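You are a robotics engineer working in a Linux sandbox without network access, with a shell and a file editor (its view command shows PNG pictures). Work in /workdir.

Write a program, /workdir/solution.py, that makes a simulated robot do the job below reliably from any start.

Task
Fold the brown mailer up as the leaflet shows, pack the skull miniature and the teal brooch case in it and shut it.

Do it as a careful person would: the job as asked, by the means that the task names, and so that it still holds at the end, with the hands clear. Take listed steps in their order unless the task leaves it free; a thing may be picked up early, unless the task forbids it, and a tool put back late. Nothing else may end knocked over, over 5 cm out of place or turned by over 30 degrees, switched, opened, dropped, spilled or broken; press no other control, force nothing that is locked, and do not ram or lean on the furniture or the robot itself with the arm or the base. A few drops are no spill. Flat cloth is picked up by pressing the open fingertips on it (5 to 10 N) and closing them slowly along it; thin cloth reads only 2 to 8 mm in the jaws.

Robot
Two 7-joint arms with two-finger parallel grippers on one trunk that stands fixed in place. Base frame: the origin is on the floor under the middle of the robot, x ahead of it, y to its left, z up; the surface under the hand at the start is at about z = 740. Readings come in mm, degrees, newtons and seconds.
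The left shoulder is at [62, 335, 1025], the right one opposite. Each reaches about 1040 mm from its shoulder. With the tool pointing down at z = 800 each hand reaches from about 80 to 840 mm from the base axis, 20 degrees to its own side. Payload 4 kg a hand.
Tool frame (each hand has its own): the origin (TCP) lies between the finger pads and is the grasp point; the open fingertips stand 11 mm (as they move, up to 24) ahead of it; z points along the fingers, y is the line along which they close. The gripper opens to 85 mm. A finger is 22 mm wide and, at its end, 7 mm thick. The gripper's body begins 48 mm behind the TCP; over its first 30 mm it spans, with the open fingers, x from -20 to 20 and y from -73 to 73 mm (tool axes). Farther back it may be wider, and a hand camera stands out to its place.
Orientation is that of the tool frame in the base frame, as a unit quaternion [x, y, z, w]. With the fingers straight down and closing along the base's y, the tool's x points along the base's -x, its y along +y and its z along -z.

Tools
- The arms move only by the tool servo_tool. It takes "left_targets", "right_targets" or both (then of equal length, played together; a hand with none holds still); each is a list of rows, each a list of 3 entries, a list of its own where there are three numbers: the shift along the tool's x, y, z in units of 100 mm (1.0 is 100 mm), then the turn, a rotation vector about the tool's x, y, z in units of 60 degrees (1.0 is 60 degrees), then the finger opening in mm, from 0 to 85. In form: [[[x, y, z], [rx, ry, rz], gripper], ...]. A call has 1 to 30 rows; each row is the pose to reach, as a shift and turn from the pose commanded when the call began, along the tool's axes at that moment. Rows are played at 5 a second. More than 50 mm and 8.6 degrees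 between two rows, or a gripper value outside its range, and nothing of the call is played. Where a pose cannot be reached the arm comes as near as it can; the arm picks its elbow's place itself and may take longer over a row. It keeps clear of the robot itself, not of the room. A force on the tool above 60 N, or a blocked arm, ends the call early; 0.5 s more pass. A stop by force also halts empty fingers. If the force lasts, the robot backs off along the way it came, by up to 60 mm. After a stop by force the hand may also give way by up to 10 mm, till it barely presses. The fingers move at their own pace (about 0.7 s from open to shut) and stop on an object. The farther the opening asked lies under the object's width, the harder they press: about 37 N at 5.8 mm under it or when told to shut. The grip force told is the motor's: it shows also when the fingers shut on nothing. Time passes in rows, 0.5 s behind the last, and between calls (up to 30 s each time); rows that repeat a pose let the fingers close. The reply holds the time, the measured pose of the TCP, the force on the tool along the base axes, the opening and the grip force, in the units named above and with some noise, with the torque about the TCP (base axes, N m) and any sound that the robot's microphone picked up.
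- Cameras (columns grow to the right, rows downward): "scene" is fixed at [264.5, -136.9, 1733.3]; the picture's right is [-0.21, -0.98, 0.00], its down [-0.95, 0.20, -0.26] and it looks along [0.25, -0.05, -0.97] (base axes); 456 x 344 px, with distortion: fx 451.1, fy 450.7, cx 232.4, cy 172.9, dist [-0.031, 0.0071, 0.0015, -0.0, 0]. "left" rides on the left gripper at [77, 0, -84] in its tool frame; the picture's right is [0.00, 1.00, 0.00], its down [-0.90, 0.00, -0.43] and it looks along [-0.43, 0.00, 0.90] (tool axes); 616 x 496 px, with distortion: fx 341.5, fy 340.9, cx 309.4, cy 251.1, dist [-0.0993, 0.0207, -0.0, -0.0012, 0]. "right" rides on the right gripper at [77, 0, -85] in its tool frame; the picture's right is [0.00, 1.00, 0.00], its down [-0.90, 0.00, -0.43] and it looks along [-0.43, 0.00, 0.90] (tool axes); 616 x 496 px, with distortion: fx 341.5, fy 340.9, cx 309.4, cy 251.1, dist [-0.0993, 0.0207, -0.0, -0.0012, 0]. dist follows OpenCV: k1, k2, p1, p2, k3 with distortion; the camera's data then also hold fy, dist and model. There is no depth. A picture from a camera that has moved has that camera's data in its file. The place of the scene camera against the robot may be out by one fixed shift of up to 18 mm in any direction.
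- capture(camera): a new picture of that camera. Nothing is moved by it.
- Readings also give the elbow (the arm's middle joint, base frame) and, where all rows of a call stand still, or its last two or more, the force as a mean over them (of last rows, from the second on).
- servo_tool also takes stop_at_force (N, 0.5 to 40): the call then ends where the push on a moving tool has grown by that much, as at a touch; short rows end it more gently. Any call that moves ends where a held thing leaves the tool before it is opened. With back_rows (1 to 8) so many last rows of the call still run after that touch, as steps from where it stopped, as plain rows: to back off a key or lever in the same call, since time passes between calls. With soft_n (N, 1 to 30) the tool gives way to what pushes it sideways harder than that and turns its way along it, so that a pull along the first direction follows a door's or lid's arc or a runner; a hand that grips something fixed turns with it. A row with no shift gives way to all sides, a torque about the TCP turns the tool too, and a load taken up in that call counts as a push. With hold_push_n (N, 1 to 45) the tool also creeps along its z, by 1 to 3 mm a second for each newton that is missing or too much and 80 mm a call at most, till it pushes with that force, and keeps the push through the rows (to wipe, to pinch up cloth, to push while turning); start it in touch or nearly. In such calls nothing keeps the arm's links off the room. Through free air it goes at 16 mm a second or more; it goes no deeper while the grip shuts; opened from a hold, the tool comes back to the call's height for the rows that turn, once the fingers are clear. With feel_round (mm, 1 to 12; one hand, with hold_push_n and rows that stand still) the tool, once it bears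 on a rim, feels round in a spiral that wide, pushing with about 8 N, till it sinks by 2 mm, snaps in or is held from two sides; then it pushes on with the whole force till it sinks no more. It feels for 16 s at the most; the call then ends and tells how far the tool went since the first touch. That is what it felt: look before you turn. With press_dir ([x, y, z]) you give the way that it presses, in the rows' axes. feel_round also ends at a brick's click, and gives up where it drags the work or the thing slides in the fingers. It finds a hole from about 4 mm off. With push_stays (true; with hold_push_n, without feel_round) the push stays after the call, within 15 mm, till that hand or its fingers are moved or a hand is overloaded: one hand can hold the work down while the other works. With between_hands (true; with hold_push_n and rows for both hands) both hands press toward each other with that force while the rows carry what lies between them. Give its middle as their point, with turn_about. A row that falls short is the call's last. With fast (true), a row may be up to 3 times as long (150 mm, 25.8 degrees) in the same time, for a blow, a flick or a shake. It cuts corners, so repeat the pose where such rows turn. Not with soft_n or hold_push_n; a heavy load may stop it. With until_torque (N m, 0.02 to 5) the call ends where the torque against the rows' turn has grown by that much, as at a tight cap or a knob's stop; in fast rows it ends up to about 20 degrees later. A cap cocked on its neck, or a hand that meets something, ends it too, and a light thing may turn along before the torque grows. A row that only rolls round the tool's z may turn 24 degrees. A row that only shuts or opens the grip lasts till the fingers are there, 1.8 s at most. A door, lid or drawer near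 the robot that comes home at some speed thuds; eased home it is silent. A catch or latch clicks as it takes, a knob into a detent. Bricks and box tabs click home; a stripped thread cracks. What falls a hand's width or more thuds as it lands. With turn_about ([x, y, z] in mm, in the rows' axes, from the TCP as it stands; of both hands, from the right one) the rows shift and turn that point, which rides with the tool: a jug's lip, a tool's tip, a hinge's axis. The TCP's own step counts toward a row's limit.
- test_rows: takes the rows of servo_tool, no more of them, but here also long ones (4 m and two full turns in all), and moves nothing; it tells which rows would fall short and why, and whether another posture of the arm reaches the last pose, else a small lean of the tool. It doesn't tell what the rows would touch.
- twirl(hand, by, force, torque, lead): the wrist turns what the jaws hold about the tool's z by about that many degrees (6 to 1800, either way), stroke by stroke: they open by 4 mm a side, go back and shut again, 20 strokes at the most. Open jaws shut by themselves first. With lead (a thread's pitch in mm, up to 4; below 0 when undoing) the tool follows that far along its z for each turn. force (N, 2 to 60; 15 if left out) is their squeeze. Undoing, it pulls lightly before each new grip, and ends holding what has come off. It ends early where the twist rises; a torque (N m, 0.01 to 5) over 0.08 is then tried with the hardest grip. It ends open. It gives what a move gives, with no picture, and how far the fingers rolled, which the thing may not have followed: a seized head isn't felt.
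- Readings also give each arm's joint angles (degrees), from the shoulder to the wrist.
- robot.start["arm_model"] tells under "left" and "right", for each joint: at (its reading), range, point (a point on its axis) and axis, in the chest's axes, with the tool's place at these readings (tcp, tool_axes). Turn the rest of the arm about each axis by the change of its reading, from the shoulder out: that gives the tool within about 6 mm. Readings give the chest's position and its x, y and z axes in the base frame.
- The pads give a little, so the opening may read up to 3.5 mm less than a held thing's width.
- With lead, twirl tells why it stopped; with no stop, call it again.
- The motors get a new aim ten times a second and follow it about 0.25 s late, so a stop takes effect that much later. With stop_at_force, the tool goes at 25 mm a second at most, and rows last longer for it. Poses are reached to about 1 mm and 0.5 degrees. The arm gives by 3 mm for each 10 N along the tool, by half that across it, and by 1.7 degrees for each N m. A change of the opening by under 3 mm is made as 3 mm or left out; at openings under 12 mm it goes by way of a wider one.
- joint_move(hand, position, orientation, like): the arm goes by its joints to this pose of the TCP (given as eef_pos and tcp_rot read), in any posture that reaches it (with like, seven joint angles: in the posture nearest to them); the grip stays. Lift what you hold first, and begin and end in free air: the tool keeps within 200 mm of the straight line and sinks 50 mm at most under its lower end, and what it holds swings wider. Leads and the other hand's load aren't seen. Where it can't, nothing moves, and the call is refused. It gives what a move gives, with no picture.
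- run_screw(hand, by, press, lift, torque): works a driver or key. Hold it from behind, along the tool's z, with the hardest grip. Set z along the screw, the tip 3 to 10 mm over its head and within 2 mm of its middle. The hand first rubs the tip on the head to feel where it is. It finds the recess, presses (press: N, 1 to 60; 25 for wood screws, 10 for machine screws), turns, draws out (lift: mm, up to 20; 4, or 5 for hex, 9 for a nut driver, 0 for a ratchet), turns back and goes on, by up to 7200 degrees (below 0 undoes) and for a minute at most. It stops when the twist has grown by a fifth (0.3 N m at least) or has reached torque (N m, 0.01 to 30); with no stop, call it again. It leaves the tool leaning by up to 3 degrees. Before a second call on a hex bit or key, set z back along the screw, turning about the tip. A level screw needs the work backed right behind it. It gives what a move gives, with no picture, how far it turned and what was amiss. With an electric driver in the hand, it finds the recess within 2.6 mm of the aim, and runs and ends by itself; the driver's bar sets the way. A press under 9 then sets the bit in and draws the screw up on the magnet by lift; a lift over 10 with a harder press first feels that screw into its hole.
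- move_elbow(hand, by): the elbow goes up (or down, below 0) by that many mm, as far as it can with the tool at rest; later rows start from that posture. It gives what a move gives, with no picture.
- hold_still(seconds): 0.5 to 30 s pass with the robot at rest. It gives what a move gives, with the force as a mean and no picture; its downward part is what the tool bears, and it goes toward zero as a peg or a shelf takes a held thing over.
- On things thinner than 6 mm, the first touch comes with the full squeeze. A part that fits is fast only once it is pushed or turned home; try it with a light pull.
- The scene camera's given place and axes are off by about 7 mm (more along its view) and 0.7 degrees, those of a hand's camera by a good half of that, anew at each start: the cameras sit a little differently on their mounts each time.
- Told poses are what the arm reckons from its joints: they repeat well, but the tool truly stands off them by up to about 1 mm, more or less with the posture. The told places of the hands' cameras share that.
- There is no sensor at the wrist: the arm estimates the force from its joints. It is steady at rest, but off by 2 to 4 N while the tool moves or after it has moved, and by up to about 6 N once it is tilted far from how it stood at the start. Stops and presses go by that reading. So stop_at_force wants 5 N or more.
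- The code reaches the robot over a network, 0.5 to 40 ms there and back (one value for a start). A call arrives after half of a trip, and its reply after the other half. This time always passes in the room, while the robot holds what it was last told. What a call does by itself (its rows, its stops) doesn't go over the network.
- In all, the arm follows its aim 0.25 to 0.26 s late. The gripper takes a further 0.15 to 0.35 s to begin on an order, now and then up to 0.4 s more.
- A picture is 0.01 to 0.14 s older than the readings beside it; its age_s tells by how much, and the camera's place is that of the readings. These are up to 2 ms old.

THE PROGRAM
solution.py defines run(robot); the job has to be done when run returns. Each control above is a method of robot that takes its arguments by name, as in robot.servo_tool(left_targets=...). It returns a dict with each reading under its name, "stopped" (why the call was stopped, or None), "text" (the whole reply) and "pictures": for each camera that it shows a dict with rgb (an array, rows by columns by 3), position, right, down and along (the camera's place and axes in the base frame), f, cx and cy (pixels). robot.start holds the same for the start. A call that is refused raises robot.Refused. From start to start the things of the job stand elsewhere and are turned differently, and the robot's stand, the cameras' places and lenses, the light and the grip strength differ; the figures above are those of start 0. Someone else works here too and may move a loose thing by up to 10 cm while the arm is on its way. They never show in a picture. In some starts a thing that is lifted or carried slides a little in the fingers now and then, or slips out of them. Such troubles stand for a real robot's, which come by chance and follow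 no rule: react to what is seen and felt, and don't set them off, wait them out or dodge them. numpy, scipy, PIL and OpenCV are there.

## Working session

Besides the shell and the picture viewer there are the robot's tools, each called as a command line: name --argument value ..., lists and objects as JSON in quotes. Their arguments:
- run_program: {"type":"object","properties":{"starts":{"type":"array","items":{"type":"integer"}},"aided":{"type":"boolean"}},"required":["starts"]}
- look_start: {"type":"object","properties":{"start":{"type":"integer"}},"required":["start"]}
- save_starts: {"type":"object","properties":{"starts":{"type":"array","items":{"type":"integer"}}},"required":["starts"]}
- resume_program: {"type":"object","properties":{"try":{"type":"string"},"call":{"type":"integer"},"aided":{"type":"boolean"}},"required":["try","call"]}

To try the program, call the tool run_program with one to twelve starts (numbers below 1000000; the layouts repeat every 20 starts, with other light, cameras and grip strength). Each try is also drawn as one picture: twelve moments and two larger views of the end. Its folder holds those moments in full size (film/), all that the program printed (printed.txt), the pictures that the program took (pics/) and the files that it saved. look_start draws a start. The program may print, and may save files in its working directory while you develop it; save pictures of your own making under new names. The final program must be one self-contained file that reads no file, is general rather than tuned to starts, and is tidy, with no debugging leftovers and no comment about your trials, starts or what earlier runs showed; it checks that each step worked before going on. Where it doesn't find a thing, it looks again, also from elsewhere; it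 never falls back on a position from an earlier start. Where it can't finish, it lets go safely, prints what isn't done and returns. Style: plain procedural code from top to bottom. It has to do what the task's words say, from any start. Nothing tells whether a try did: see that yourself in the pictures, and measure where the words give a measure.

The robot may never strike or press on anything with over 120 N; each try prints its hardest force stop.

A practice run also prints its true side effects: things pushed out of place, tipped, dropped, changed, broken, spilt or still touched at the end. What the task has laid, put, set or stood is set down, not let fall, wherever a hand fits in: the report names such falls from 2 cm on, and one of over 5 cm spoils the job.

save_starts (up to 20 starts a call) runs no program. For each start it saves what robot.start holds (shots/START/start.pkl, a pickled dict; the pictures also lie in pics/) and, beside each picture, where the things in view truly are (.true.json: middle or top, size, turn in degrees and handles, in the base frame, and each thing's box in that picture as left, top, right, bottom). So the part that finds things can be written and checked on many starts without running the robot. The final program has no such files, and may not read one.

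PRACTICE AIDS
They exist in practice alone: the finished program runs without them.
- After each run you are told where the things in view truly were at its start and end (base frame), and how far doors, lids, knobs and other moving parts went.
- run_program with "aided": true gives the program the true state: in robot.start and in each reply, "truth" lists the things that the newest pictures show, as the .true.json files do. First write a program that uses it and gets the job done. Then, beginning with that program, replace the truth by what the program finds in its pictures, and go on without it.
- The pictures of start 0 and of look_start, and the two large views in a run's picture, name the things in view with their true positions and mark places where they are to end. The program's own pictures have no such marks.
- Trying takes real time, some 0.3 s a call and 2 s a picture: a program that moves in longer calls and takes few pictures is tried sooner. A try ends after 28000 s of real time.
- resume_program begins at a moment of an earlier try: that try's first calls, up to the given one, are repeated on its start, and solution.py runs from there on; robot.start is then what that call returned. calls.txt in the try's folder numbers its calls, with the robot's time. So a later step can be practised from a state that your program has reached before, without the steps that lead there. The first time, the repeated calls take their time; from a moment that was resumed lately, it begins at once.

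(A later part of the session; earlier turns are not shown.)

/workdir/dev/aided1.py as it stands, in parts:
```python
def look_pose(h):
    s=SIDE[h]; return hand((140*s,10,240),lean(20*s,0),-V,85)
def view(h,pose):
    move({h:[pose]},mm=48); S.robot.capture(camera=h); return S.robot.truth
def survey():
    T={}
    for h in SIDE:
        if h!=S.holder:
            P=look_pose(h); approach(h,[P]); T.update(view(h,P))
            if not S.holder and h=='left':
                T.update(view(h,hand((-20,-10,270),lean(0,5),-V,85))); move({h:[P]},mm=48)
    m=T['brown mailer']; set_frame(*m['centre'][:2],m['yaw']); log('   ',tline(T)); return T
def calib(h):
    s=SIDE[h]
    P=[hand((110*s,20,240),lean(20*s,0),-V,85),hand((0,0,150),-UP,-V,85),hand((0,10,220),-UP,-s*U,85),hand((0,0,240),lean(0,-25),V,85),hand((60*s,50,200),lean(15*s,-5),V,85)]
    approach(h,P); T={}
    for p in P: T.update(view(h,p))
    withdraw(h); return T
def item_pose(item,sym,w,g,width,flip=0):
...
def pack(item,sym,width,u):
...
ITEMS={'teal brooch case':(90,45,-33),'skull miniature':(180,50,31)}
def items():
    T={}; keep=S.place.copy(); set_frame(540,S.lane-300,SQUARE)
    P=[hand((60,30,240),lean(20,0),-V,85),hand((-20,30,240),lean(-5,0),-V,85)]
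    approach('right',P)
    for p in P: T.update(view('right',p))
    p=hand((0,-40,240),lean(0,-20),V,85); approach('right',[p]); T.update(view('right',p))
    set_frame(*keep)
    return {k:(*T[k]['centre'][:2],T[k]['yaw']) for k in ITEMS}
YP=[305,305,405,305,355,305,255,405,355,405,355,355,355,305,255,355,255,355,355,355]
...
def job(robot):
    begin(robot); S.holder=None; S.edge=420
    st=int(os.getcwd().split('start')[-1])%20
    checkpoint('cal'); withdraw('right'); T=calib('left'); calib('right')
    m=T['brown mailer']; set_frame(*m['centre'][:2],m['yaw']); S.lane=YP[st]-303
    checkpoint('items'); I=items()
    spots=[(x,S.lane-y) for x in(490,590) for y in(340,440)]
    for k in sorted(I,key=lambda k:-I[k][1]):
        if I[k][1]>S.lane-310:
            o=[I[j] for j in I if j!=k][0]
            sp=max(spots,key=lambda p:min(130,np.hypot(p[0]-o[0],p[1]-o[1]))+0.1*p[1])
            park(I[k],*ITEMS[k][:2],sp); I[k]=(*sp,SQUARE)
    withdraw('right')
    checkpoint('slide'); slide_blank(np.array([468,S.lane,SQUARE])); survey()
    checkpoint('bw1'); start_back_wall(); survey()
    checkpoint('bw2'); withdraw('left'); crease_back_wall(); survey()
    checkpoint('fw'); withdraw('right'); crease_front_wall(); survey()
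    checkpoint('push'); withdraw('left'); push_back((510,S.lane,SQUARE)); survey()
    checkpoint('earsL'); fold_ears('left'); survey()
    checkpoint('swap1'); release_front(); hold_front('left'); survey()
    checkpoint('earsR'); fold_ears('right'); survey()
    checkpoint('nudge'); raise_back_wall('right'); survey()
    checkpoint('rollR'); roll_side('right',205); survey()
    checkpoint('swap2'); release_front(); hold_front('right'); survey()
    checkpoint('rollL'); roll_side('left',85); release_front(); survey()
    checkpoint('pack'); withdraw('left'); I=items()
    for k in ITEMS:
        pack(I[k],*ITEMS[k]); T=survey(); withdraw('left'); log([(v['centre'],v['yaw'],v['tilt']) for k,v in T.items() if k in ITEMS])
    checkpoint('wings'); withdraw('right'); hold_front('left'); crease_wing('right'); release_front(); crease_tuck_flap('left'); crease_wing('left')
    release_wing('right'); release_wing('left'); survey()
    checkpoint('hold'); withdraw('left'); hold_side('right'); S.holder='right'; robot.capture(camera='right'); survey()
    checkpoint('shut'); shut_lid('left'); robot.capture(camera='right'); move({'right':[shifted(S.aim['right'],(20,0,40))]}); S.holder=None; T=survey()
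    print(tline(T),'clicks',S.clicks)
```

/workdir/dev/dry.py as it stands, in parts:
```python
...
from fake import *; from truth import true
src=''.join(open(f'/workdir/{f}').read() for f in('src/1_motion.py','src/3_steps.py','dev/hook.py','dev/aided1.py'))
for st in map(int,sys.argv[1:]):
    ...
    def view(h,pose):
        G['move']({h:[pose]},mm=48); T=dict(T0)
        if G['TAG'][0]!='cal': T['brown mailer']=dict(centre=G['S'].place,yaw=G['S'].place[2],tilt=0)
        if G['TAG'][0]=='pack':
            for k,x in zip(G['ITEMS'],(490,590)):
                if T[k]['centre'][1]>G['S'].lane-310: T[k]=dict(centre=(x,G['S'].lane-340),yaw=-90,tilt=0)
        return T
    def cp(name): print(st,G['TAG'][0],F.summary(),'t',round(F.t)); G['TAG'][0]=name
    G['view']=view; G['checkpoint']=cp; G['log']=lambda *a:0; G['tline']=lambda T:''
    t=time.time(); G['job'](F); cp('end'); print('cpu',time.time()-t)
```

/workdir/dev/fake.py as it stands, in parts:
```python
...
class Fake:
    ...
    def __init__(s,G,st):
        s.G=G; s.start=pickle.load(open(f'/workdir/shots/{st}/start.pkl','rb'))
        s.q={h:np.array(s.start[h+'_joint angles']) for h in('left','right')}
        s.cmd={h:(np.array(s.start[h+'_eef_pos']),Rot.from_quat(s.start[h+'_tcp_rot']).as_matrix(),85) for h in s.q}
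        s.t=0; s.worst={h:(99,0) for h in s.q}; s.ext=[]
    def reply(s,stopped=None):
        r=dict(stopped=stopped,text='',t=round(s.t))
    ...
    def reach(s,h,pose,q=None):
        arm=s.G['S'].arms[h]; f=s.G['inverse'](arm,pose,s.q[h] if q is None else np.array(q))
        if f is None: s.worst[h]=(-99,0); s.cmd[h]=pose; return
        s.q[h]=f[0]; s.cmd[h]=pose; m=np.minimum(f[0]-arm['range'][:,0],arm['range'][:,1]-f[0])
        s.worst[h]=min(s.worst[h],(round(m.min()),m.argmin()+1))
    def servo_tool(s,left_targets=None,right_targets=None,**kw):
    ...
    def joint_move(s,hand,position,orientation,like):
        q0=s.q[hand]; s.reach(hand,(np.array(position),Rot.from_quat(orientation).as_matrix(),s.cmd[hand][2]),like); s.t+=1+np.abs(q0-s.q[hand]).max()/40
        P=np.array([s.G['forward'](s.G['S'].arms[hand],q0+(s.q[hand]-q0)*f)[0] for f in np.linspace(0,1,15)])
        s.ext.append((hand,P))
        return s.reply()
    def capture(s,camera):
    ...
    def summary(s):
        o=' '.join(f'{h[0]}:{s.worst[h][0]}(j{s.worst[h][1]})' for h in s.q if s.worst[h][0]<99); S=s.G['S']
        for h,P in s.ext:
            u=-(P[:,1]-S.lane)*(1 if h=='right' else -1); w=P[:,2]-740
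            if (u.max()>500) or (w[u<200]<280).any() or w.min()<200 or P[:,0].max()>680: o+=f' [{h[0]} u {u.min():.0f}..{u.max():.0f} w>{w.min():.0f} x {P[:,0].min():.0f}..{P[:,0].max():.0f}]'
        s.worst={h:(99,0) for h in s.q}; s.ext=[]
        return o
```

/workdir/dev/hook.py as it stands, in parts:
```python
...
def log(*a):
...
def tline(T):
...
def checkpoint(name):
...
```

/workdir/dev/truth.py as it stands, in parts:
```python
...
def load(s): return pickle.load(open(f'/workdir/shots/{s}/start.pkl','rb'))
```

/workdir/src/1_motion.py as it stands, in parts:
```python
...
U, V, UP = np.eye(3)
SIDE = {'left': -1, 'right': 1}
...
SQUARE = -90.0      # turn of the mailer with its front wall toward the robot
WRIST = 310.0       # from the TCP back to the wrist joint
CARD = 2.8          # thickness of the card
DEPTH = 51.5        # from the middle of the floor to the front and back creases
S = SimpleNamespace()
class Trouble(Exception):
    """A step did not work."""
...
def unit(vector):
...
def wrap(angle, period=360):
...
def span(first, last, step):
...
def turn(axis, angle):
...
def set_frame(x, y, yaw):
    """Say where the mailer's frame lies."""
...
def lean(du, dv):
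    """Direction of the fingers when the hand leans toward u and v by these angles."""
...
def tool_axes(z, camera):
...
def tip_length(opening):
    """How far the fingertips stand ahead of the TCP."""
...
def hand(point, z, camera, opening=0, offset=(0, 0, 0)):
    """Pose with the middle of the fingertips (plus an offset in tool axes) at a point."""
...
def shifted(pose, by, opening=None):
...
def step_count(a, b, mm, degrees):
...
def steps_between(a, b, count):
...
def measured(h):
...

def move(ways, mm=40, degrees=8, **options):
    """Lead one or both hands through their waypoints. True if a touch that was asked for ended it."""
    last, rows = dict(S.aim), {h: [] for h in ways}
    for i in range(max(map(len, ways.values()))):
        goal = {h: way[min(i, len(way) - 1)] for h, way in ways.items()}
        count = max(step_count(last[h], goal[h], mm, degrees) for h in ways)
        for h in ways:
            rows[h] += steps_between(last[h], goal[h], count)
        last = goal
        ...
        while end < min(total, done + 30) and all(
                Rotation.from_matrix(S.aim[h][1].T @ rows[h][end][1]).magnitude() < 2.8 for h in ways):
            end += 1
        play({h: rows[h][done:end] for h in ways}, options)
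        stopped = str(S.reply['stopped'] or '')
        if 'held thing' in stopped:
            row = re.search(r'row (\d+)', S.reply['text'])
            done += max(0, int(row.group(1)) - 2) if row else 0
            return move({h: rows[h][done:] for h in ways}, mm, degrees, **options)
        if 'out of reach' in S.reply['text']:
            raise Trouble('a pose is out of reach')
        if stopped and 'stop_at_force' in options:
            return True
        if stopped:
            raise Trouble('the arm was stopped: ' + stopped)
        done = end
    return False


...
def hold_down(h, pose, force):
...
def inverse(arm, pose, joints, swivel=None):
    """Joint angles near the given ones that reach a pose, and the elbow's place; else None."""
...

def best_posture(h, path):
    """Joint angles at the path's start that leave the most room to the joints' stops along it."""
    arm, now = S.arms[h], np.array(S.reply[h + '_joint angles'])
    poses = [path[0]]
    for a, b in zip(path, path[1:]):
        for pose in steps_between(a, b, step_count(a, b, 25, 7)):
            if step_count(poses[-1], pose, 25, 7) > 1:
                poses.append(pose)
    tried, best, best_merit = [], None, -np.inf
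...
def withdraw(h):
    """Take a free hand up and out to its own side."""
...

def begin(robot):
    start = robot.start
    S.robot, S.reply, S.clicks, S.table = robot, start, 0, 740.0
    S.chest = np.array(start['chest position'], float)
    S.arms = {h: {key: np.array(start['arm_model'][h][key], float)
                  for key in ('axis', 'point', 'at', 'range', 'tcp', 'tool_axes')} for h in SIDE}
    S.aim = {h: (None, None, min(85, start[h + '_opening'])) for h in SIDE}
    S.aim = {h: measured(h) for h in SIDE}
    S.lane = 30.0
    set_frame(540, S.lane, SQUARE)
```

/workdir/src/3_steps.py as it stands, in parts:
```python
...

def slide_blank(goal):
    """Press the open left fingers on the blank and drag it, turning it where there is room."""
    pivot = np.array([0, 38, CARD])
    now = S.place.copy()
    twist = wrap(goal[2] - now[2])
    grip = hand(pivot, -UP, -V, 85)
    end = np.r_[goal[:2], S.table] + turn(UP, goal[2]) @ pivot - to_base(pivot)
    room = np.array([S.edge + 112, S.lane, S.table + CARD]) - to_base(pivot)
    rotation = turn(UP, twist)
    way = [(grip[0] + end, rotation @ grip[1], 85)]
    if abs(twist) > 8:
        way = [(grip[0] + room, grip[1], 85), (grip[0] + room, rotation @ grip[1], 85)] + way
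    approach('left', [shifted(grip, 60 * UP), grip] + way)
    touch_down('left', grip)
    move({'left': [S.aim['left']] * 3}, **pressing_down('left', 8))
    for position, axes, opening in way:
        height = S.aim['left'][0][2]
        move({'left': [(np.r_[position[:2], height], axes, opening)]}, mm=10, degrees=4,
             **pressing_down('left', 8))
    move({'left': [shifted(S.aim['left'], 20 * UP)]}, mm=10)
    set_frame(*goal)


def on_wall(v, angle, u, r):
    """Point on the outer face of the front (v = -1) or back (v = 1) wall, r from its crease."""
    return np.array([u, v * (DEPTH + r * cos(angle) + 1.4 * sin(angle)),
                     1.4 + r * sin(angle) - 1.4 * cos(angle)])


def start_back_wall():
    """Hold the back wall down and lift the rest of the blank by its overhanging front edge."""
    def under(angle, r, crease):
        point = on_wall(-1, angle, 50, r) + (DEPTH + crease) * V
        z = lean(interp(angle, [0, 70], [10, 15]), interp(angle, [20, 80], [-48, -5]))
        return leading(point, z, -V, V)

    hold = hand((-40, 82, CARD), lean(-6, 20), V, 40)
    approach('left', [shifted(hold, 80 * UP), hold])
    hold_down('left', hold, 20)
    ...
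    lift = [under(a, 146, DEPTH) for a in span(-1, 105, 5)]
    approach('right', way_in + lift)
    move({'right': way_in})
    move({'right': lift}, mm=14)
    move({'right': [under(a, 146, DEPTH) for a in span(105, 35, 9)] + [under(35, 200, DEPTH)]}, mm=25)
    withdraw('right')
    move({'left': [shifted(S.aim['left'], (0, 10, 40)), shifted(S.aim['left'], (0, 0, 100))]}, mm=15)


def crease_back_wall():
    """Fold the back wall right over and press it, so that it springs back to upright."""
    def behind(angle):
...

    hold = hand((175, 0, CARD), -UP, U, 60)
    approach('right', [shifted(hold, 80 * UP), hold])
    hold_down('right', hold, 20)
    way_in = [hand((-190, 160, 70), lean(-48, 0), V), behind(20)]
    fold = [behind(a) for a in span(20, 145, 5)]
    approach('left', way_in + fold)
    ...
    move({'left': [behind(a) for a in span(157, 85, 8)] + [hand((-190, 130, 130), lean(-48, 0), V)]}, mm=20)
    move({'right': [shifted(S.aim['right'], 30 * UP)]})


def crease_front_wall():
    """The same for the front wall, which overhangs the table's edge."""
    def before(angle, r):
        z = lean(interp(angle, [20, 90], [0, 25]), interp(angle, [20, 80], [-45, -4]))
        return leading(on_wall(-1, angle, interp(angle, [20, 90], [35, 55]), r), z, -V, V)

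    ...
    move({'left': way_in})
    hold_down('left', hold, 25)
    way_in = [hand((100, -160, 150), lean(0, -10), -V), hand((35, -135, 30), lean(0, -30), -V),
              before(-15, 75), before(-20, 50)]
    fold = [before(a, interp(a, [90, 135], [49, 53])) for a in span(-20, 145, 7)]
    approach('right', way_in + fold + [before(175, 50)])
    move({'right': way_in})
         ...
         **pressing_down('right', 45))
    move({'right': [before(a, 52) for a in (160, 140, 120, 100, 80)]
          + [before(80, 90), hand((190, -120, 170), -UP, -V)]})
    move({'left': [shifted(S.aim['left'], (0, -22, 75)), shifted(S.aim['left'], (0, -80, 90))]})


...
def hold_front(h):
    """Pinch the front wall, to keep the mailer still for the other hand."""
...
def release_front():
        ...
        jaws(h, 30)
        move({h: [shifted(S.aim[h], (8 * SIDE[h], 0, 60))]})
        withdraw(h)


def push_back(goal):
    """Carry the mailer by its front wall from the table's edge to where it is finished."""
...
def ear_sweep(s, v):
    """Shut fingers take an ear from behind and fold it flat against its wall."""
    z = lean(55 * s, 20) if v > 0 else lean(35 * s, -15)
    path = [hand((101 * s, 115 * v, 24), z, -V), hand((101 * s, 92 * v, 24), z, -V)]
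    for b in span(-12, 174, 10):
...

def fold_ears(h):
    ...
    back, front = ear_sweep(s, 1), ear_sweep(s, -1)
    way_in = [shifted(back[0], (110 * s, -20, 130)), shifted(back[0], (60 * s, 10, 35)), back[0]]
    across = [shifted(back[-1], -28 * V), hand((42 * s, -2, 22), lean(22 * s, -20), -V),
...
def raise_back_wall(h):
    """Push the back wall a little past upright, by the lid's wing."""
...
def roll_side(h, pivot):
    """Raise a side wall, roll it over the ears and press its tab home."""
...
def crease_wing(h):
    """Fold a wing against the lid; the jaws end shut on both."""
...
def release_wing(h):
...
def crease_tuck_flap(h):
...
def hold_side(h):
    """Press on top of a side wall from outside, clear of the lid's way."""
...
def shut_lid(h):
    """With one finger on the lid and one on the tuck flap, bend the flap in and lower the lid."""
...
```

```bash
cd /workdir; python3 - <<'E'
import sys; sys.path.insert(0,'/workdir/dev')
from fake import *
src=''.join(open(f'/workdir/{f}').read() for f in('src/1_motion.py','src/3_steps.py'))
exec(src); F=Fake(globals(),15); begin(F)
np.set_printoptions(precision=1,suppress=True,linewidth=200)
print(F.q['right']); withdraw('right'); print(F.q['right'])
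F=Fake(globals(),8); begin(F)
for n,tag,name,kw,r in pickle.load(open('runs/044_start8/calls.pkl','rb'))[:9]:
    if name=='servo_tool': F.servo_tool(**{k:v for k,v in kw.items() if 'targets' in k})
    else: F.joint_move(**kw); print('like',np.array(kw['like']))
    print(n,name,F.q['left'],np.array(r['left_joint angles'])); F.q['left']=np.array(r['left_joint angles'])
for s in range(20):
    st=pickle.load(open(f'shots/{s}/start.pkl','rb')); print(s,np.array(st['left_joint angles']).round(),np.array(st['right_joint angles']).round(),st['right_elbow'])
E
```

```text
[-28.6  32.9 -56.7  84.8  27.8  77.2 149.9]
[-31.8  26.1 -60.   98.3  24.2  69.8 145.4]
1 servo_tool [-28.5  18.4 -39.2  99.9  12.5  66.2 165.7] [-28.8  18.7 -39.3  99.6  12.5  66.1 166. ]
like [  1.3  14.5  -0.  100.5  -0.   65.  -19.3]
2 joint_move [  1.3  14.5  -0.  100.5  -0.   65.  -19.3] [  0.1  14.4  -1.3 100.5   0.2  65.1 -19.2]
3 servo_tool [  0.1  14.4  -1.3 100.5   0.2  65.1 -19.2] [  0.1  14.4  -1.3 100.5   0.2  65.1 -19.2]
4 servo_tool [ 26.   46.6  -4.8  80.8   4.3  52.7 -49.9] [ 26.5  46.9  -3.7  80.4   3.3  53.  -48.9]
5 servo_tool [ 26.8  51.4  -3.3  82.3   3.6  46.4 -49.3] [ 26.8  51.5  -3.2  82.    3.4  46.5 -48.9]
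6 servo_tool [ 26.9  52.8  -3.   82.4   3.4  45.  -49.2] [ 26.9  52.2  -3.1  82.4   3.4  45.6 -49. ]
8 servo_tool [ 26.9  52.9  -3.   82.4   3.4  44.7 -49.2] [ 26.9  52.2  -3.1  82.4   3.4  45.5 -49. ]
10 servo_tool [ 24.1  55.8  -3.2  75.3   3.5  49.  -46.2] [ 24.2  55.1  -3.2  75.3   3.3  49.6 -45.9]
12 servo_tool [ 22.2  56.1  -6.8  75.1   7.4  49.3 -33.9] [ 22.3  55.4  -6.7  74.8   7.1  49.9 -34.2]
0 [ 23.  28. -19.  83.   9.  70. 137.] [  13.   34.   50.   78.  -26.   80. -142.] [291.9, -286.0, 1373.1]
1 [ 23.  36. -16.  51.   9.  94. 145.] [  27.   28.   62.   79.  -25.   87. -146.] [246.1, -245.0, 1393.1]
2 [ -3.  28. -36.  77.  16.  80. 148.] [-28.  25. -57.  86.  21.  80. 150.] [211.0, -419.8, 1407.0]
3 [  4.  32. -33.  74.  17.  79. 144.] [-34.  34. -78.  81.  34.  90. 138.] [246.8, -469.9, 1374.8]
4 [  9.  35. -30.  74.  17.  75. 142.] [-27.  43. -62.  80.  38.  80. 145.] [306.1, -467.9, 1337.0]
5 [  5.  34. -34.  74.  19.  77. 142.] [-36.  32. -76.  82.  31.  89. 142.] [230.1, -465.0, 1384.9]
6 [ 27.  24. -26.  89.  11.  69. 125.] [  16.   33.   51.   84.  -26.   75. -143.] [286.0, -274.8, 1376.2]
7 [ -7.  30. -43.  79.  21.  79. 144.] [-24.  31. -64.  78.  28.  87. 142.] [247.9, -425.0, 1389.0]
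8 [  2.  24. -42.  81.  16.  81. 137.] [-39.  21. -59.  92.  18.  78. 158.] [166.2, -428.2, 1419.9]
9 [-10.  33. -45.  85.  24.  72. 142.] [-26.  32. -63.  86.  29.  80. 141.] [254.0, -433.1, 1384.0]
10 [ -7.  34. -45.  82.  24.  74. 140.] [-15.  17. -49.  87.  12.  82. 145.] [170.0, -366.7, 1428.9]
11 [-15.  27. -46.  84.  20.  78. 148.] [-38.  32. -77.  83.  31.  89. 142.] [225.0, -469.9, 1385.9]
12 [ -7.  27. -36.  85.  16.  73. 150.] [-34.  24. -59.  90.  21.  78. 153.] [191.9, -428.9, 1411.9]
13 [ 17.  25. -27.  72.  11.  86. 137.] [-39.  34. -80.  86.  34.  88. 139.] [232.0, -486.0, 1376.0]
14 [ 24.  29. -20.  79.  10.  74. 136.] [-52.  35. -91.  90.  35.  90. 141.] [196.9, -523.0, 1372.9]
15 [ -5.  28. -35.  83.  16.  74. 149.] [-29.  33. -57.  85.  28.  77. 150.] [253.0, -443.9, 1381.0]
16 [ 24.  39. -20.  47.  12.  96. 142.] [-43.  33. -76.  84.  32.  87. 148.] [216.9, -490.0, 1381.0]
17 [ 12.  21. -26.  80.   9.  81. 142.] [-16.  32. -50.  87.  25.  73. 142.] [268.0, -396.8, 1385.2]
18 [ 18.  22. -22.  76.   8.  83. 141.] [-31.  26. -57.  93.  22.  74. 151.] [207.0, -428.0, 1407.0]
19 [-16.  38. -62.  80.  33.  82. 134.] [-36.  22. -60.  90.  20.  79. 155.] [181.0, -429.0, 1415.9]
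```

```bash
cd /workdir; python3 - <<'E'
s=open('src/1_motion.py').read()
a=s.index('def best_posture'); b=s.index('def begin(robot)')
s=s[:a]+'''def merit(h, joints, path):
    """How well the arm follows a path from these joint angles: 20 is best, under 0 it fails."""
    arm, last = S.arms[h], path[0]
    limit = min(-400, S.lane - 470) if h == 'right' else -np.inf
    worst = 20
    for a, b in zip(path, path[1:]):
        for pose in steps_between(a, b, step_count(a, b, 25, 7)):
            if step_count(last, pose, 20, 6) == 1:
                continue
            last, found = pose, inverse(arm, pose, joints)
            if found is None:
                return -np.inf
            joints, elbow = found
            room = np.minimum(joints - arm['range'][:, 0], arm['range'][:, 1] - joints).min()
            worst = min(worst, room, 12 + (elbow[1] - limit) / 3, 12 + (560 - elbow[1]) / 5,
                        12 + (elbow[2] - 1130) / 5)
    return worst


def postures(h, pose):
    """The different sets of joint angles, elbow up, that reach a pose."""
    found = []
    for swivel in (-45, -30, -15, 0, 15, 30, 45):
        for wrist in ((0, 60), (90, 60), (-90, 60), (0, -60)):
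            result = inverse(S.arms[h], pose, np.array([20., 45, swivel, 85, *wrist, 0]), swivel)
            if result is not None:
                joints = wrap(result[0])
                if joints[1] > 0 and all(np.abs(joints - other).max() > 3 for other in found):
                    found.append(joints)
    return found


def raised(pose):
    """The pose, lifted over everything that stands at the work."""
    return np.r_[pose[0][:2], max(pose[0][2], S.table + S.headroom)], pose[1], pose[2]


def waiting_pose(h, axes, opening):
    """The hand, so turned, high up on its own side of the work."""
    wrist = np.array([450, S.lane - SIDE[h] * 290, S.table + 560])
    return wrist + WRIST * axes[:, 2], axes, opening


def withdraw(h):
    """Take a free hand up and out to its own side."""
    goal = waiting_pose(h, *S.aim[h][1:])
    if np.linalg.norm(goal[0] - S.aim[h][0]) > 5:
        move({h: [raised(S.aim[h]), goal]}, mm=48)


def approach(h, path):
    """Bring a free hand to a path's start, from above, in a posture that can follow all of it."""
    now, above = np.array(S.reply[h + '_joint angles']), raised(path[0])
    here = raised(S.aim[h])
    routes = [[here, above]]
    if step_count(here, above, np.inf, 100) > 1:
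        routes += [[here, (here[0], turn(UP, roll) @ here[1], here[2]), above] for roll in (110, -110)]
    direct, route = max(((merit(h, now, [S.aim[h]] + r + path), r) for r in routes), key=lambda m: m[0])
    if direct < 12:
        waiting = waiting_pose(h, above[1], S.aim[h][2])
        choices = [(min(15, merit(h, q, [waiting, above] + path)) - 0.012 * np.abs(q - now).max(), q)
                   for q in postures(h, waiting)]
        best, posture = max(choices, key=lambda m: m[0], default=(-np.inf, None))
        if max(best, direct) < -10:
            raise Trouble('the arm has no posture for the next step')
        if best > direct:
            withdraw(h)
            change_posture(h, waiting, posture)
            route = [above]
    move({h: route + path[:1]}, mm=48)


def change_posture(h, pose, joints):
    for _ in range(3):
        S.reply = S.robot.joint_move(hand=h, position=pose[0].tolist(), like=joints.tolist(),
                                     orientation=Rotation.from_matrix(pose[1]).as_quat().tolist())
        if 'held thing' not in str(S.reply['stopped']):
            break
    S.aim[h] = pose
    if S.reply['stopped'] or np.linalg.norm(measured(h)[0] - pose[0]) > 3:
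        S.aim[h] = measured(h)
        raise Trouble('the arm did not reach its posture')


'''+s[b:]
s=s.replace("    S.lane = 30.0\n","    S.lane, S.headroom = 30.0, 130\n")
open('src/1_motion.py','w').write(s)

s=open('src/3_steps.py').read()
a=s.index('def slide_blank'); b=s.index('def on_wall')
s=s[:a]+'''def blank_route(goal):
    """Places that the flat blank passes on its way; it is turned where there is room for that."""
    pivot = 42 * V

    def about(place, sign):
        return np.r_[place[:2] + sign * (turn(UP, place[2]) @ pivot)[:2], place[2]]

    first = about(S.place, 1)
    last = about(np.r_[goal[:2], first[2] + wrap(goal[2] - first[2])], 1)
    stops = [first, last]
    if abs(last[2] - first[2]) > 8:
        stops[1:1] = [np.array([S.edge + 110, goal[1], yaw]) for yaw in (first[2], last[2])]
    route = [S.place]
    for a, b in zip(stops, stops[1:]):
        count = int(np.abs((b - a) / (15, 15, 5)).max()) + 1
        route += [about(place, -1) for place in np.linspace(a, b, count + 1)[1:]]
    return route


def slide_blank(route):
    """Steer the blank between two fingertips set in opposite notches, through up to 60 degrees."""
    route = [place for place in route if abs(place[2] - route[0][2]) <= 60]

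    def notch(place, su, sv):
        return place[:2] + (turn(UP, place[2]) @ (125.5 * su, 52.5 * sv, 0))[:2]

    def in_notch(place, su, sv, camera, gap=0.0):
        corner, axes = notch(place, su, sv), turn(UP, place[2])
        tool = tool_axes(unit([interp(corner[0], [680, 740], [0, 0.14]), 0, -1]), camera)
        point = np.r_[corner, S.table]
        for normal, extra in ((su * axes[:, 0], gap), (sv * axes[:, 1], gap), (UP, 0)):
            point = point + normal * (np.abs(tool.T @ normal) @ (11, 7, 0) + extra)
        return point - tool[:, 2] * tip_length(0), tool, 0

    middle = route[len(route) // 2]
    su, sv = max(((su, sv) for su in (1, -1) for sv in (1, -1)), key=lambda c: np.mean(
        [notch(place, *c)[1] - notch(place, -c[0], -c[1])[1] for place in (route[0], middle, route[-1])]))
    ways = {}
    for h, corner in (('left', (su, sv)), ('right', (-su, -sv))):
        camera = U if h == 'left' else -U
        beside = in_notch(route[0], *corner, camera, 6)
        ways[h] = [in_notch(place, *corner, camera) for place in route]
        approach(h, [shifted(beside, 25 * UP)] + ways[h])
        move({h: [shifted(beside, 5 * UP)]})
        height = 0.6
        if move({h: [shifted(beside, -3 * UP)]}, mm=2, stop_at_force=6):
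            height += np.clip(measured(h)[0][2] - beside[0][2], -2, 2)
        ways[h] = [shifted(pose, height * UP) for pose in [beside] + ways[h]]
        ways[h].append(shifted(in_notch(route[-1], *corner, camera, 4), 3 * UP))
        ways[h].append(shifted(ways[h][-1], 40 * UP))
    move({h: way[:2] for h, way in ways.items()}, mm=4)
    move({h: way[2:] for h, way in ways.items()}, mm=12)
    set_frame(*route[-1][:2], wrap(route[-1][2]))


'''+s[b:]
s=s.replace("""    approach('right', way_in + lift)
    move({'right': way_in})
    move({'right': lift}, mm=14)
    move({'right': [under(a, 146, DEPTH) for a in span(105, 35, 9)] + [under(35, 200, DEPTH)]}, mm=25)
    withdraw('right')
    move({'left': [shifted(S.aim['left'], (0, 10, 40)), shifted(S.aim['left'], (0, 0, 100))]}, mm=15)
""","""    way_out = [under(a, 146, DEPTH) for a in span(105, 35, 9)] + [under(35, 200, DEPTH)]
    way_out.append(hand((170, -100, 170), lean(10, -10), -V))
    approach('right', way_in + lift + way_out)
    move({'right': way_in})
    move({'right': lift}, mm=14)
    move({'right': way_out}, mm=25)
    move({'left': [shifted(S.aim['left'], (0, 10, 40)), shifted(S.aim['left'], (-30, 0, 160))]}, mm=25)
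    S.headroom = 250


def hold_flap():
    \"\"\"Press the right flap on the table, which also lays the floor flat again.\"\"\"
    hold = hand((175, 0, CARD), -UP, U, 54)
    approach('right', [shifted(hold, 100 * UP), hold])
    move({'right': [shifted(hold, 35 * UP)]}, mm=20)
    hold_down('right', hold, 20)
    S.holder = 'right'
""")
s=s.replace("""    hold = hand((175, 0, CARD), -UP, U, 60)
    approach('right', [shifted(hold, 80 * UP), hold])
    hold_down('right', hold, 20)
""","")
s=s.replace("""    move({'right': [shifted(S.aim['right'], 30 * UP)]})
""","")
s=s.replace("""    hold_down('left', hold, 25)
""","""    hold_down('left', hold, 25)
    S.holder = 'left'
""")
s=s.replace("""    approach('right', way_in + fold + [before(175, 50)])""","""    way_out = [before(a, 52) for a in (160, 140, 120, 100, 80)] + [before(80, 90), hand((190, -100, 170), -UP, -V)]
    approach('right', way_in + fold + way_out)""")
s=s.replace("""    move({'right': [before(a, 52) for a in (160, 140, 120, 100, 80)]
          + [before(80, 90), hand((190, -120, 170), -UP, -V)]})
    move({'left': [shifted(S.aim['left'], (0, -22, 75)), shifted(S.aim['left'], (0, -80, 90))]})
""","""    move({'right': way_out})
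    move({'left': [shifted(S.aim['left'], (0, -22, 75)), shifted(S.aim['left'], (-110, -70, 130))]})
    S.holder = None
""")
s=s.replace("z = lean(55 * s, 20) if v > 0 else lean(35 * s, -15)","z = lean(55 * s, 14) if v > 0 else lean(35 * s, -6)")
s=s.replace("hand((101 * s, 115 * v, 24), z, -V)","hand((101 * s, 105 * v, 24), z, -V)")
s=s.replace("way_in = [shifted(back[0], (110 * s, -20, 130)), shifted(back[0], (60 * s, 10, 35)), back[0]]","way_in = [shifted(back[0], (70 * s, -20, 110)), shifted(back[0], (45 * s, 0, 35)), back[0]]")
s=s.replace("move({h: [shifted(S.aim[h], (8 * SIDE[h], 0, 60))]})\n        withdraw(h)","move({h: [shifted(S.aim[h], (8 * SIDE[h], 0, 60)), shifted(S.aim[h], (120 * SIDE[h], -20, 150))]})")
open('src/3_steps.py','w').write(s)

s=open('dev/aided1.py').read()
a=s.index('def look_pose'); b=s.index('def view')
s=s[:a]+'''def look_pose(h):
    s=SIDE[h]
    if S.aim[h][1][0,0]>0.5: return hand((140*s,-60,240),lean(20*s,-10),V,85)
    return hand((140*s,10,240),lean(20*s,0),-V,85)
'''+s[b:]
a=s.index('def survey'); b=s.index('def calib')
s=s[:a]+'''def survey(*hs):
    T={}
    for h in hs:
        P=look_pose(h); approach(h,[P]); T.update(view(h,P))
    m=T['brown mailer']; set_frame(*m['centre'][:2],m['yaw']); log('   ',tline(T)); return T
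'''+s[b:]
s=s.replace("def view(h,pose):\n    move({h:[pose]},mm=48); S.robot","def view(h,pose):\n    if step_count(S.aim[h],pose,1,1)>1: approach(h,[pose])\n    S.robot")
s=s.replace("    approach(h,P); T={}\n","    T={}\n    if h=='right': P=P[::-1][1:]\n").replace("    withdraw(h); return T","    if h=='left': withdraw(h)\n    return T")
s=s.replace("    approach('right',P)\n","").replace("    p=hand((0,-40,240),lean(0,-20),V,85); approach('right',[p]); T.update(view('right',p))\n","")
s=s.replace("P=[hand((60,30,240),lean(20,0),-V,85),hand((-20,30,240),lean(-5,0),-V,85)]","P=[hand((-60,0,270),lean(-10,0),-V,85),hand((40,0,270),lean(10,0),-V,85)]")
a=s.index("    withdraw('right')\n    checkpoint('slide')")
s=s[:a]+'''    checkpoint('slide')
    while True:
        slide_blank(blank_route(np.array([470,S.lane,SQUARE]))); withdraw('right'); survey('left')
        if abs(wrap(S.place[2]-SQUARE))<5: break
    checkpoint('bw1'); start_back_wall(); hold_flap(); survey('left')
    checkpoint('bw2'); crease_back_wall(); survey('left')
    checkpoint('fw'); crease_front_wall(); survey('right','left')
    checkpoint('push'); push_back((510,S.lane,SQUARE)); survey('left')
    checkpoint('earsL'); fold_ears('left'); survey('left')
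    checkpoint('earsR'); release_front(); hold_front('left'); fold_ears('right'); survey('right')
    checkpoint('nudge'); raise_back_wall('right'); survey('right')
    checkpoint('rollR'); roll_side('right',205); survey('right')
    checkpoint('rollL'); release_front(); hold_front('right'); roll_side('left',85); release_front(); survey('left','right')
    checkpoint('pack'); withdraw('left'); I=items()
    for k in ITEMS:
        pack(I[k],*ITEMS[k]); view('right',hand((20,-10,150),lean(5,-5),-V,85)); T=survey('right'); log([(v['centre'],v['yaw'],v['tilt']) for k,v in T.items() if k in ITEMS])
    checkpoint('wings'); hold_front('left'); crease_wing('right'); release_front(); crease_tuck_flap('left'); crease_wing('left')
    release_wing('right'); release_wing('left'); survey('left','right')
    checkpoint('hold'); hold_side('right'); S.holder='right'; robot.capture(camera='right'); survey('left')
    checkpoint('shut'); shut_lid('left'); robot.capture(camera='right'); move({'right':[shifted(S.aim['right'],(20,0,40))]}); S.holder=None; T=survey('left','right')
    print(tline(T),'clicks',S.clicks)
'''
s=s.replace("withdraw('right'); T=calib('left')","T=calib('left')")
open('dev/aided1.py','w').write(s)

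s=open('dev/fake.py').read()
s=s.replace("s.t+=1+np.abs(q0-s.q[hand]).max()/40","s.t+=1+np.abs(q0-s.q[hand]).max()/28")
s=s.replace("        s.worst[h]=min(","        if h=='right': s.el=min(getattr(s,'el',0),f[1][1])\n        s.worst[h]=min(")
a=s.index("        for h,P in s.ext:"); b=s.index("        s.worst={h:(99,0) for h in s.q}; s.ext=[]\n        return o")
s=s[:a]+"        o+=' J'+''.join(h[0] for h,P in s.ext)+(f' wall {s.el-(S.lane-597):.0f}' if s.el-(S.lane-597)<130 else ''); s.el=0\n"+s[b:]
s=s.replace("s.t=0;","s.t=0; s.el=0;")
open('dev/fake.py','w').write(s)
s=open('dev/dry.py').read()
s=s.replace("G['move']({h:[pose]},mm=48); T","G['step_count'](G['S'].aim[h],pose,1,1)>1 and G['approach'](h,[pose]); T")
s=s.replace("print(st,G['TAG'][0],F.summary(),'t',round(F.t))","print(G['TAG'][0],F.summary(),round(F.t),end=' | ')").replace("t=time.time(); G['job'](F); cp('end'); print('cpu',time.time()-t)","""t=time.time(); print('\\n##',st,end=' ')
    try: G['job'](F); cp('end'); print('cpu',round(time.time()-t))
    except G['Trouble'] as e: print('TROUBLE',G['TAG'][0],e)""")
open('dev/dry.py','w').write(s)
E
python3 dev/dry.py 15 14 9 12 10 2>&1
```

```text
## 15   J 0 | cal l:16(j7) r:25(j7) J wall 101 28 | items r:15(j5) Jr wall 128 47 | slide l:27(j4) r:5(j5) J 66 | bw1 l:13(j6) r:8(j4) Jrr 114 | bw2 l:27(j4) J 138 | fw l:0(j7) r:9(j7) Jrl 191 | push l:32(j5) r:31(j5) J 200 | earsL l:14(j4) Jl 225 | earsR l:16(j5) r:15(j4) Jlr 265 | nudge r:19(j6) J 275 | rollR l:33(j4) r:20(j5) J 301 | rollL l:15(j5) r:17(j5) J 344 | pack l:32(j5) r:13(j5) J 383 | wings l:17(j6) r:18(j6) Jrl 444 | hold l:18(j5) r:17(j6) J 453 |  clicks 0
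shut l:16(j7) r:23(j6) Jll 489 | cpu 7

## 14   J 0 | cal l:1(j7) r:7(j7) Jllrr wall 123 50 | items r:7(j7) Jr 81 | slide l:33(j4) r:15(j5) J 101 | TROUBLE bw1 the arm has no posture for the next step

## 9   J 0 | cal l:23(j7) r:31(j6) J wall 62 28 | items r:16(j5) Jrr wall 40 41 | slide l:27(j4) r:9(j5) J 59 | bw1 l:16(j6) r:8(j5) Jrr wall 124 100 | bw2 l:27(j4) J 124 | fw l:4(j7) r:24(j7) Jrrl wall 64 180 | push l:31(j5) r:24(j5) Jr wall 124 195 | earsL l:11(j6) Jl 220 | earsR l:16(j5) r:16(j6) Jl 256 | nudge r:20(j6) J 266 | rollR l:31(j4) r:25(j5) J 292 | rollL l:15(j5) r:20(j5) J 335 | pack l:32(j5) r:19(j5) J 375 | wings l:16(j5) r:12(j6) Jll 437 | hold l:16(j5) r:18(j6) Jr 449 |  clicks 0
shut l:13(j7) r:25(j6) Jl 482 | cpu 7

## 12   J 0 | cal l:16(j7) r:22(j7) J wall 111 28 | items r:15(j5) Jrr wall 53 52 | slide l:24(j4) r:11(j5) J 95 | bw1 l:13(j6) r:8(j4) Jrr 144 | bw2 l:27(j4) J 167 | fw l:-2(j7) r:9(j7) Jrl 220 | push l:32(j5) r:31(j5) J 230 | earsL l:14(j4) Jl 255 | earsR l:16(j5) r:15(j4) Jlr 294 | nudge r:19(j6) J 305 | rollR l:33(j4) r:19(j5) J 331 | rollL l:15(j5) r:17(j5) J 374 | pack l:32(j5) r:9(j5) J 412 | wings l:17(j6) r:18(j6) Jrl 473 | hold l:18(j5) r:17(j6) J 483 |  clicks 0
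shut l:16(j7) r:23(j6) Jll 518 | cpu 8

## 10   J 0 | cal l:23(j7) r:30(j7) J 28 | items r:15(j5) Jr 47 | slide l:27(j4) r:11(j5) J 70 | bw1 l:14(j6) r:8(j4) Jrr 118 | bw2 l:28(j4) J 141 | fw l:8(j7) r:9(j7) Jrl 194 | push l:32(j5) r:30(j5) J 203 | earsL l:14(j4) Jl 228 | earsR l:16(j5) r:15(j4) Jlr 268 | nudge r:19(j6) J 279 | rollR l:33(j4) r:20(j5) J 305 | rollL l:15(j5) r:17(j5) J 347 | pack l:32(j5) r:13(j5) J 387 | wings l:17(j6) r:18(j6) Jrl 448 | hold l:18(j5) r:17(j6) J 457 |  clicks 0
shut l:16(j7) r:24(j6) Jll 493 | cpu 8
```

```bash
cd /workdir; python3 - <<'E'
s=open('src/3_steps.py').read()
s=s.replace("z = lean(interp(angle, [0, 70], [10, 15]), interp(angle, [20, 80], [-48, -5]))","z = lean(interp(angle, [10, 70], [-20, 15]), interp(angle, [15, 80], [-46, -5]))")
s=s.replace("point = on_wall(-1, angle, 50, r)","point = on_wall(-1, angle, interp(angle, [10, 70], [30, 50]), r)")
s=s.replace("z = lean(interp(angle, [20, 90], [0, 25]), interp(angle, [20, 80], [-45, -4]))","z = lean(interp(angle, [10, 90], [-15, 25]), interp(angle, [20, 80], [-45, -4]))")
open('src/3_steps.py','w').write(s)
s=open('src/1_motion.py').read()
s=s.replace("""        move({h: [raised(S.aim[h]), goal]}, mm=48)
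""","""        move({h: [raised(S.aim[h]), goal]}, mm=48, loosely=True)
""")
s=s.replace("def move(ways, mm=40, degrees=8, **options):","def move(ways, mm=40, degrees=8, loosely=False, **options):")
s=s.replace("mm, degrees, **options)","mm, degrees, loosely, **options)")
s=s.replace("""        if 'out of reach' in S.reply['text']:
            raise Trouble('a pose is out of reach')""","""        if 'out of reach' in S.reply['text']:
            if loosely:
                return False
            raise Trouble('a pose is out of reach')""")
s=s.replace("""    if direct < 12:
""","""    if direct < 12 or afresh:
""").replace("def approach(h, path):","def approach(h, path, afresh=False):").replace("        if best > direct:\n            withdraw(h)\n","        if best > direct or afresh:\n            if not afresh:\n                withdraw(h)\n")
open('src/1_motion.py','w').write(s)
s=open('dev/aided1.py').read()
s=s.replace("S.lane=YP[st]-303","S.lane=min(80,YP[st]-291)")
s=s.replace("    if h=='right': P=P[::-1][1:]\n","    if h=='right': P=P[2::-1]+[hand((40,20,200),-UP,U,85)]; P=[P[0],P[1],P[3],P[2]]\n    approach(h,P,h=='right')\n")
open('dev/aided1.py','w').write(s)
E
python3 dev/dry.py 14 9 12 3 6 2 2>&1
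```

```text
## 14   J 0 | cal l:8(j7) r:11(j5) Jr 36 | items r:13(j7) Jr 67 | slide l:30(j4) r:11(j7) Jr 101 | bw1 l:7(j6) r:8(j7) Jrrl 150 | bw2 l:31(j4) J 173 | fw l:27(j4) r:-1(j5) Jrr 221 | push l:43(j7) r:20(j5) Jr 234 | earsL l:16(j4) Jl 263 | earsR l:22(j5) r:14(j4) Jlr 304 | nudge r:16(j6) J 315 | rollR l:40(j4) r:12(j5) J 341 | rollL l:22(j5) r:14(j5) J 383 | pack l:35(j6) r:14(j5) Jrr 435 | wings l:17(j6) r:18(j6) Jrl 497 | hold l:28(j5) r:19(j5) J 506 |  clicks 0
shut l:22(j7) r:19(j5) Jll 544 | cpu 10

## 9   J 0 | cal l:23(j7) r:11(j5) Jr wall 90 35 | items r:19(j5) Jrr wall 55 65 | slide l:27(j4) r:12(j5) J 82 | bw1 l:15(j6) r:25(j4) Jrr wall 74 130 | bw2 l:27(j4) J 153 | fw l:6(j7) r:17(j5) Jrrl wall 74 211 | push l:32(j5) r:20(j7) Jr 226 | earsL l:13(j6) Jl 252 | earsR l:16(j5) r:15(j6) Jl 287 | nudge r:18(j6) J 298 | rollR l:32(j4) r:25(j5) J 324 | rollL l:15(j5) r:20(j5) J 367 | pack l:32(j5) r:19(j5) J 406 | wings l:16(j5) r:20(j6) Jrll 471 | hold l:16(j5) r:19(j6) J 480 |  clicks 0
shut l:16(j5) r:26(j6) Jll 516 | cpu 8

## 12   J 0 | cal l:16(j7) r:11(j5) Jr wall 105 36 | items r:19(j5) Jrr wall 60 66 | slide l:23(j4) r:17(j5) J 109 | bw1 l:13(j6) r:23(j4) Jrr wall 83 157 | bw2 l:26(j6) J 180 | fw l:-4(j7) r:16(j5) Jrrl wall 79 239 | push l:32(j5) r:18(j7) Jr 254 | earsL l:14(j4) Jl 279 | earsR l:16(j5) r:14(j6) Jl 315 | nudge r:16(j6) J 325 | rollR l:33(j4) r:25(j5) J 351 | rollL l:15(j5) r:20(j5) J 394 | pack l:32(j5) r:15(j5) J 433 | wings l:16(j6) r:19(j6) Jrl 494 | hold l:18(j5) r:18(j6) J 503 |  clicks 0
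shut l:18(j5) r:24(j6) Jll 539 | cpu 7

## 3   J 0 | cal l:16(j7) r:11(j5) Jr 35 | items r:19(j5) Jr wall 127 61 | slide l:28(j4) r:13(j5) J 79 | bw1 l:12(j6) r:17(j4) Jrrl wall 124 130 | bw2 l:29(j4) J 154 | fw l:23(j4) r:9(j7) Jrr wall 96 202 | push l:36(j7) r:10(j7) Jr 218 | earsL l:15(j4) Jl 247 | earsR l:21(j5) r:14(j4) Jlr 288 | nudge r:16(j6) J 298 | rollR l:35(j4) r:19(j5) J 324 | rollL l:18(j6) r:17(j5) J 367 | pack l:34(j6) r:14(j5) J 406 | wings l:19(j5) r:15(j6) Jrl 467 | hold l:19(j5) r:14(j6) J 477 |  clicks 0
shut l:19(j5) r:21(j6) Jll 515 | cpu 8

## 6   J 0 | cal l:10(j7) r:11(j5) Jr 32 | items r:13(j7) Jr 54 | slide l:30(j4) r:11(j7) Jr 84 | bw1 l:8(j6) r:9(j7) Jrrl 132 | bw2 l:31(j4) J 156 | fw l:27(j4) r:-1(j5) Jrr 203 | push l:42(j7) r:20(j5) Jr 216 | earsL l:16(j4) Jl 245 | earsR l:17(j5) r:14(j4) Jlr 286 | nudge r:16(j6) J 297 | rollR l:32(j5) r:12(j5) J 323 | rollL l:16(j5) r:14(j5) J 366 | pack l:34(j5) r:15(j5) Jrr 418 | wings l:17(j6) r:19(j5) Jrl 479 | hold l:28(j5) r:19(j5) J 488 |  clicks 0
shut l:22(j7) r:19(j5) Jll 527 | cpu 9

## 2   J 0 | cal l:16(j7) r:11(j5) Jr wall 90 36 | items r:19(j5) Jrr wall 55 64 | slide l:22(j4) r:12(j5) J 80 | bw1 l:14(j6) r:25(j4) Jrr wall 74 127 | bw2 l:24(j6) J 151 | fw l:-6(j7) r:17(j5) Jrrl wall 74 209 | push l:32(j5) r:20(j7) Jr 224 | earsL l:13(j6) Jl 249 | earsR l:16(j5) r:15(j6) Jl 285 | nudge r:18(j6) J 296 | rollR l:32(j4) r:25(j5) J 322 | rollL l:15(j5) r:20(j5) J 365 | pack l:32(j5) r:19(j5) J 404 | wings l:15(j6) r:20(j6) Jrl 465 | hold l:18(j5) r:19(j6) J 474 |  clicks 0
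shut l:17(j5) r:26(j6) Jll 510 | cpu 8
```

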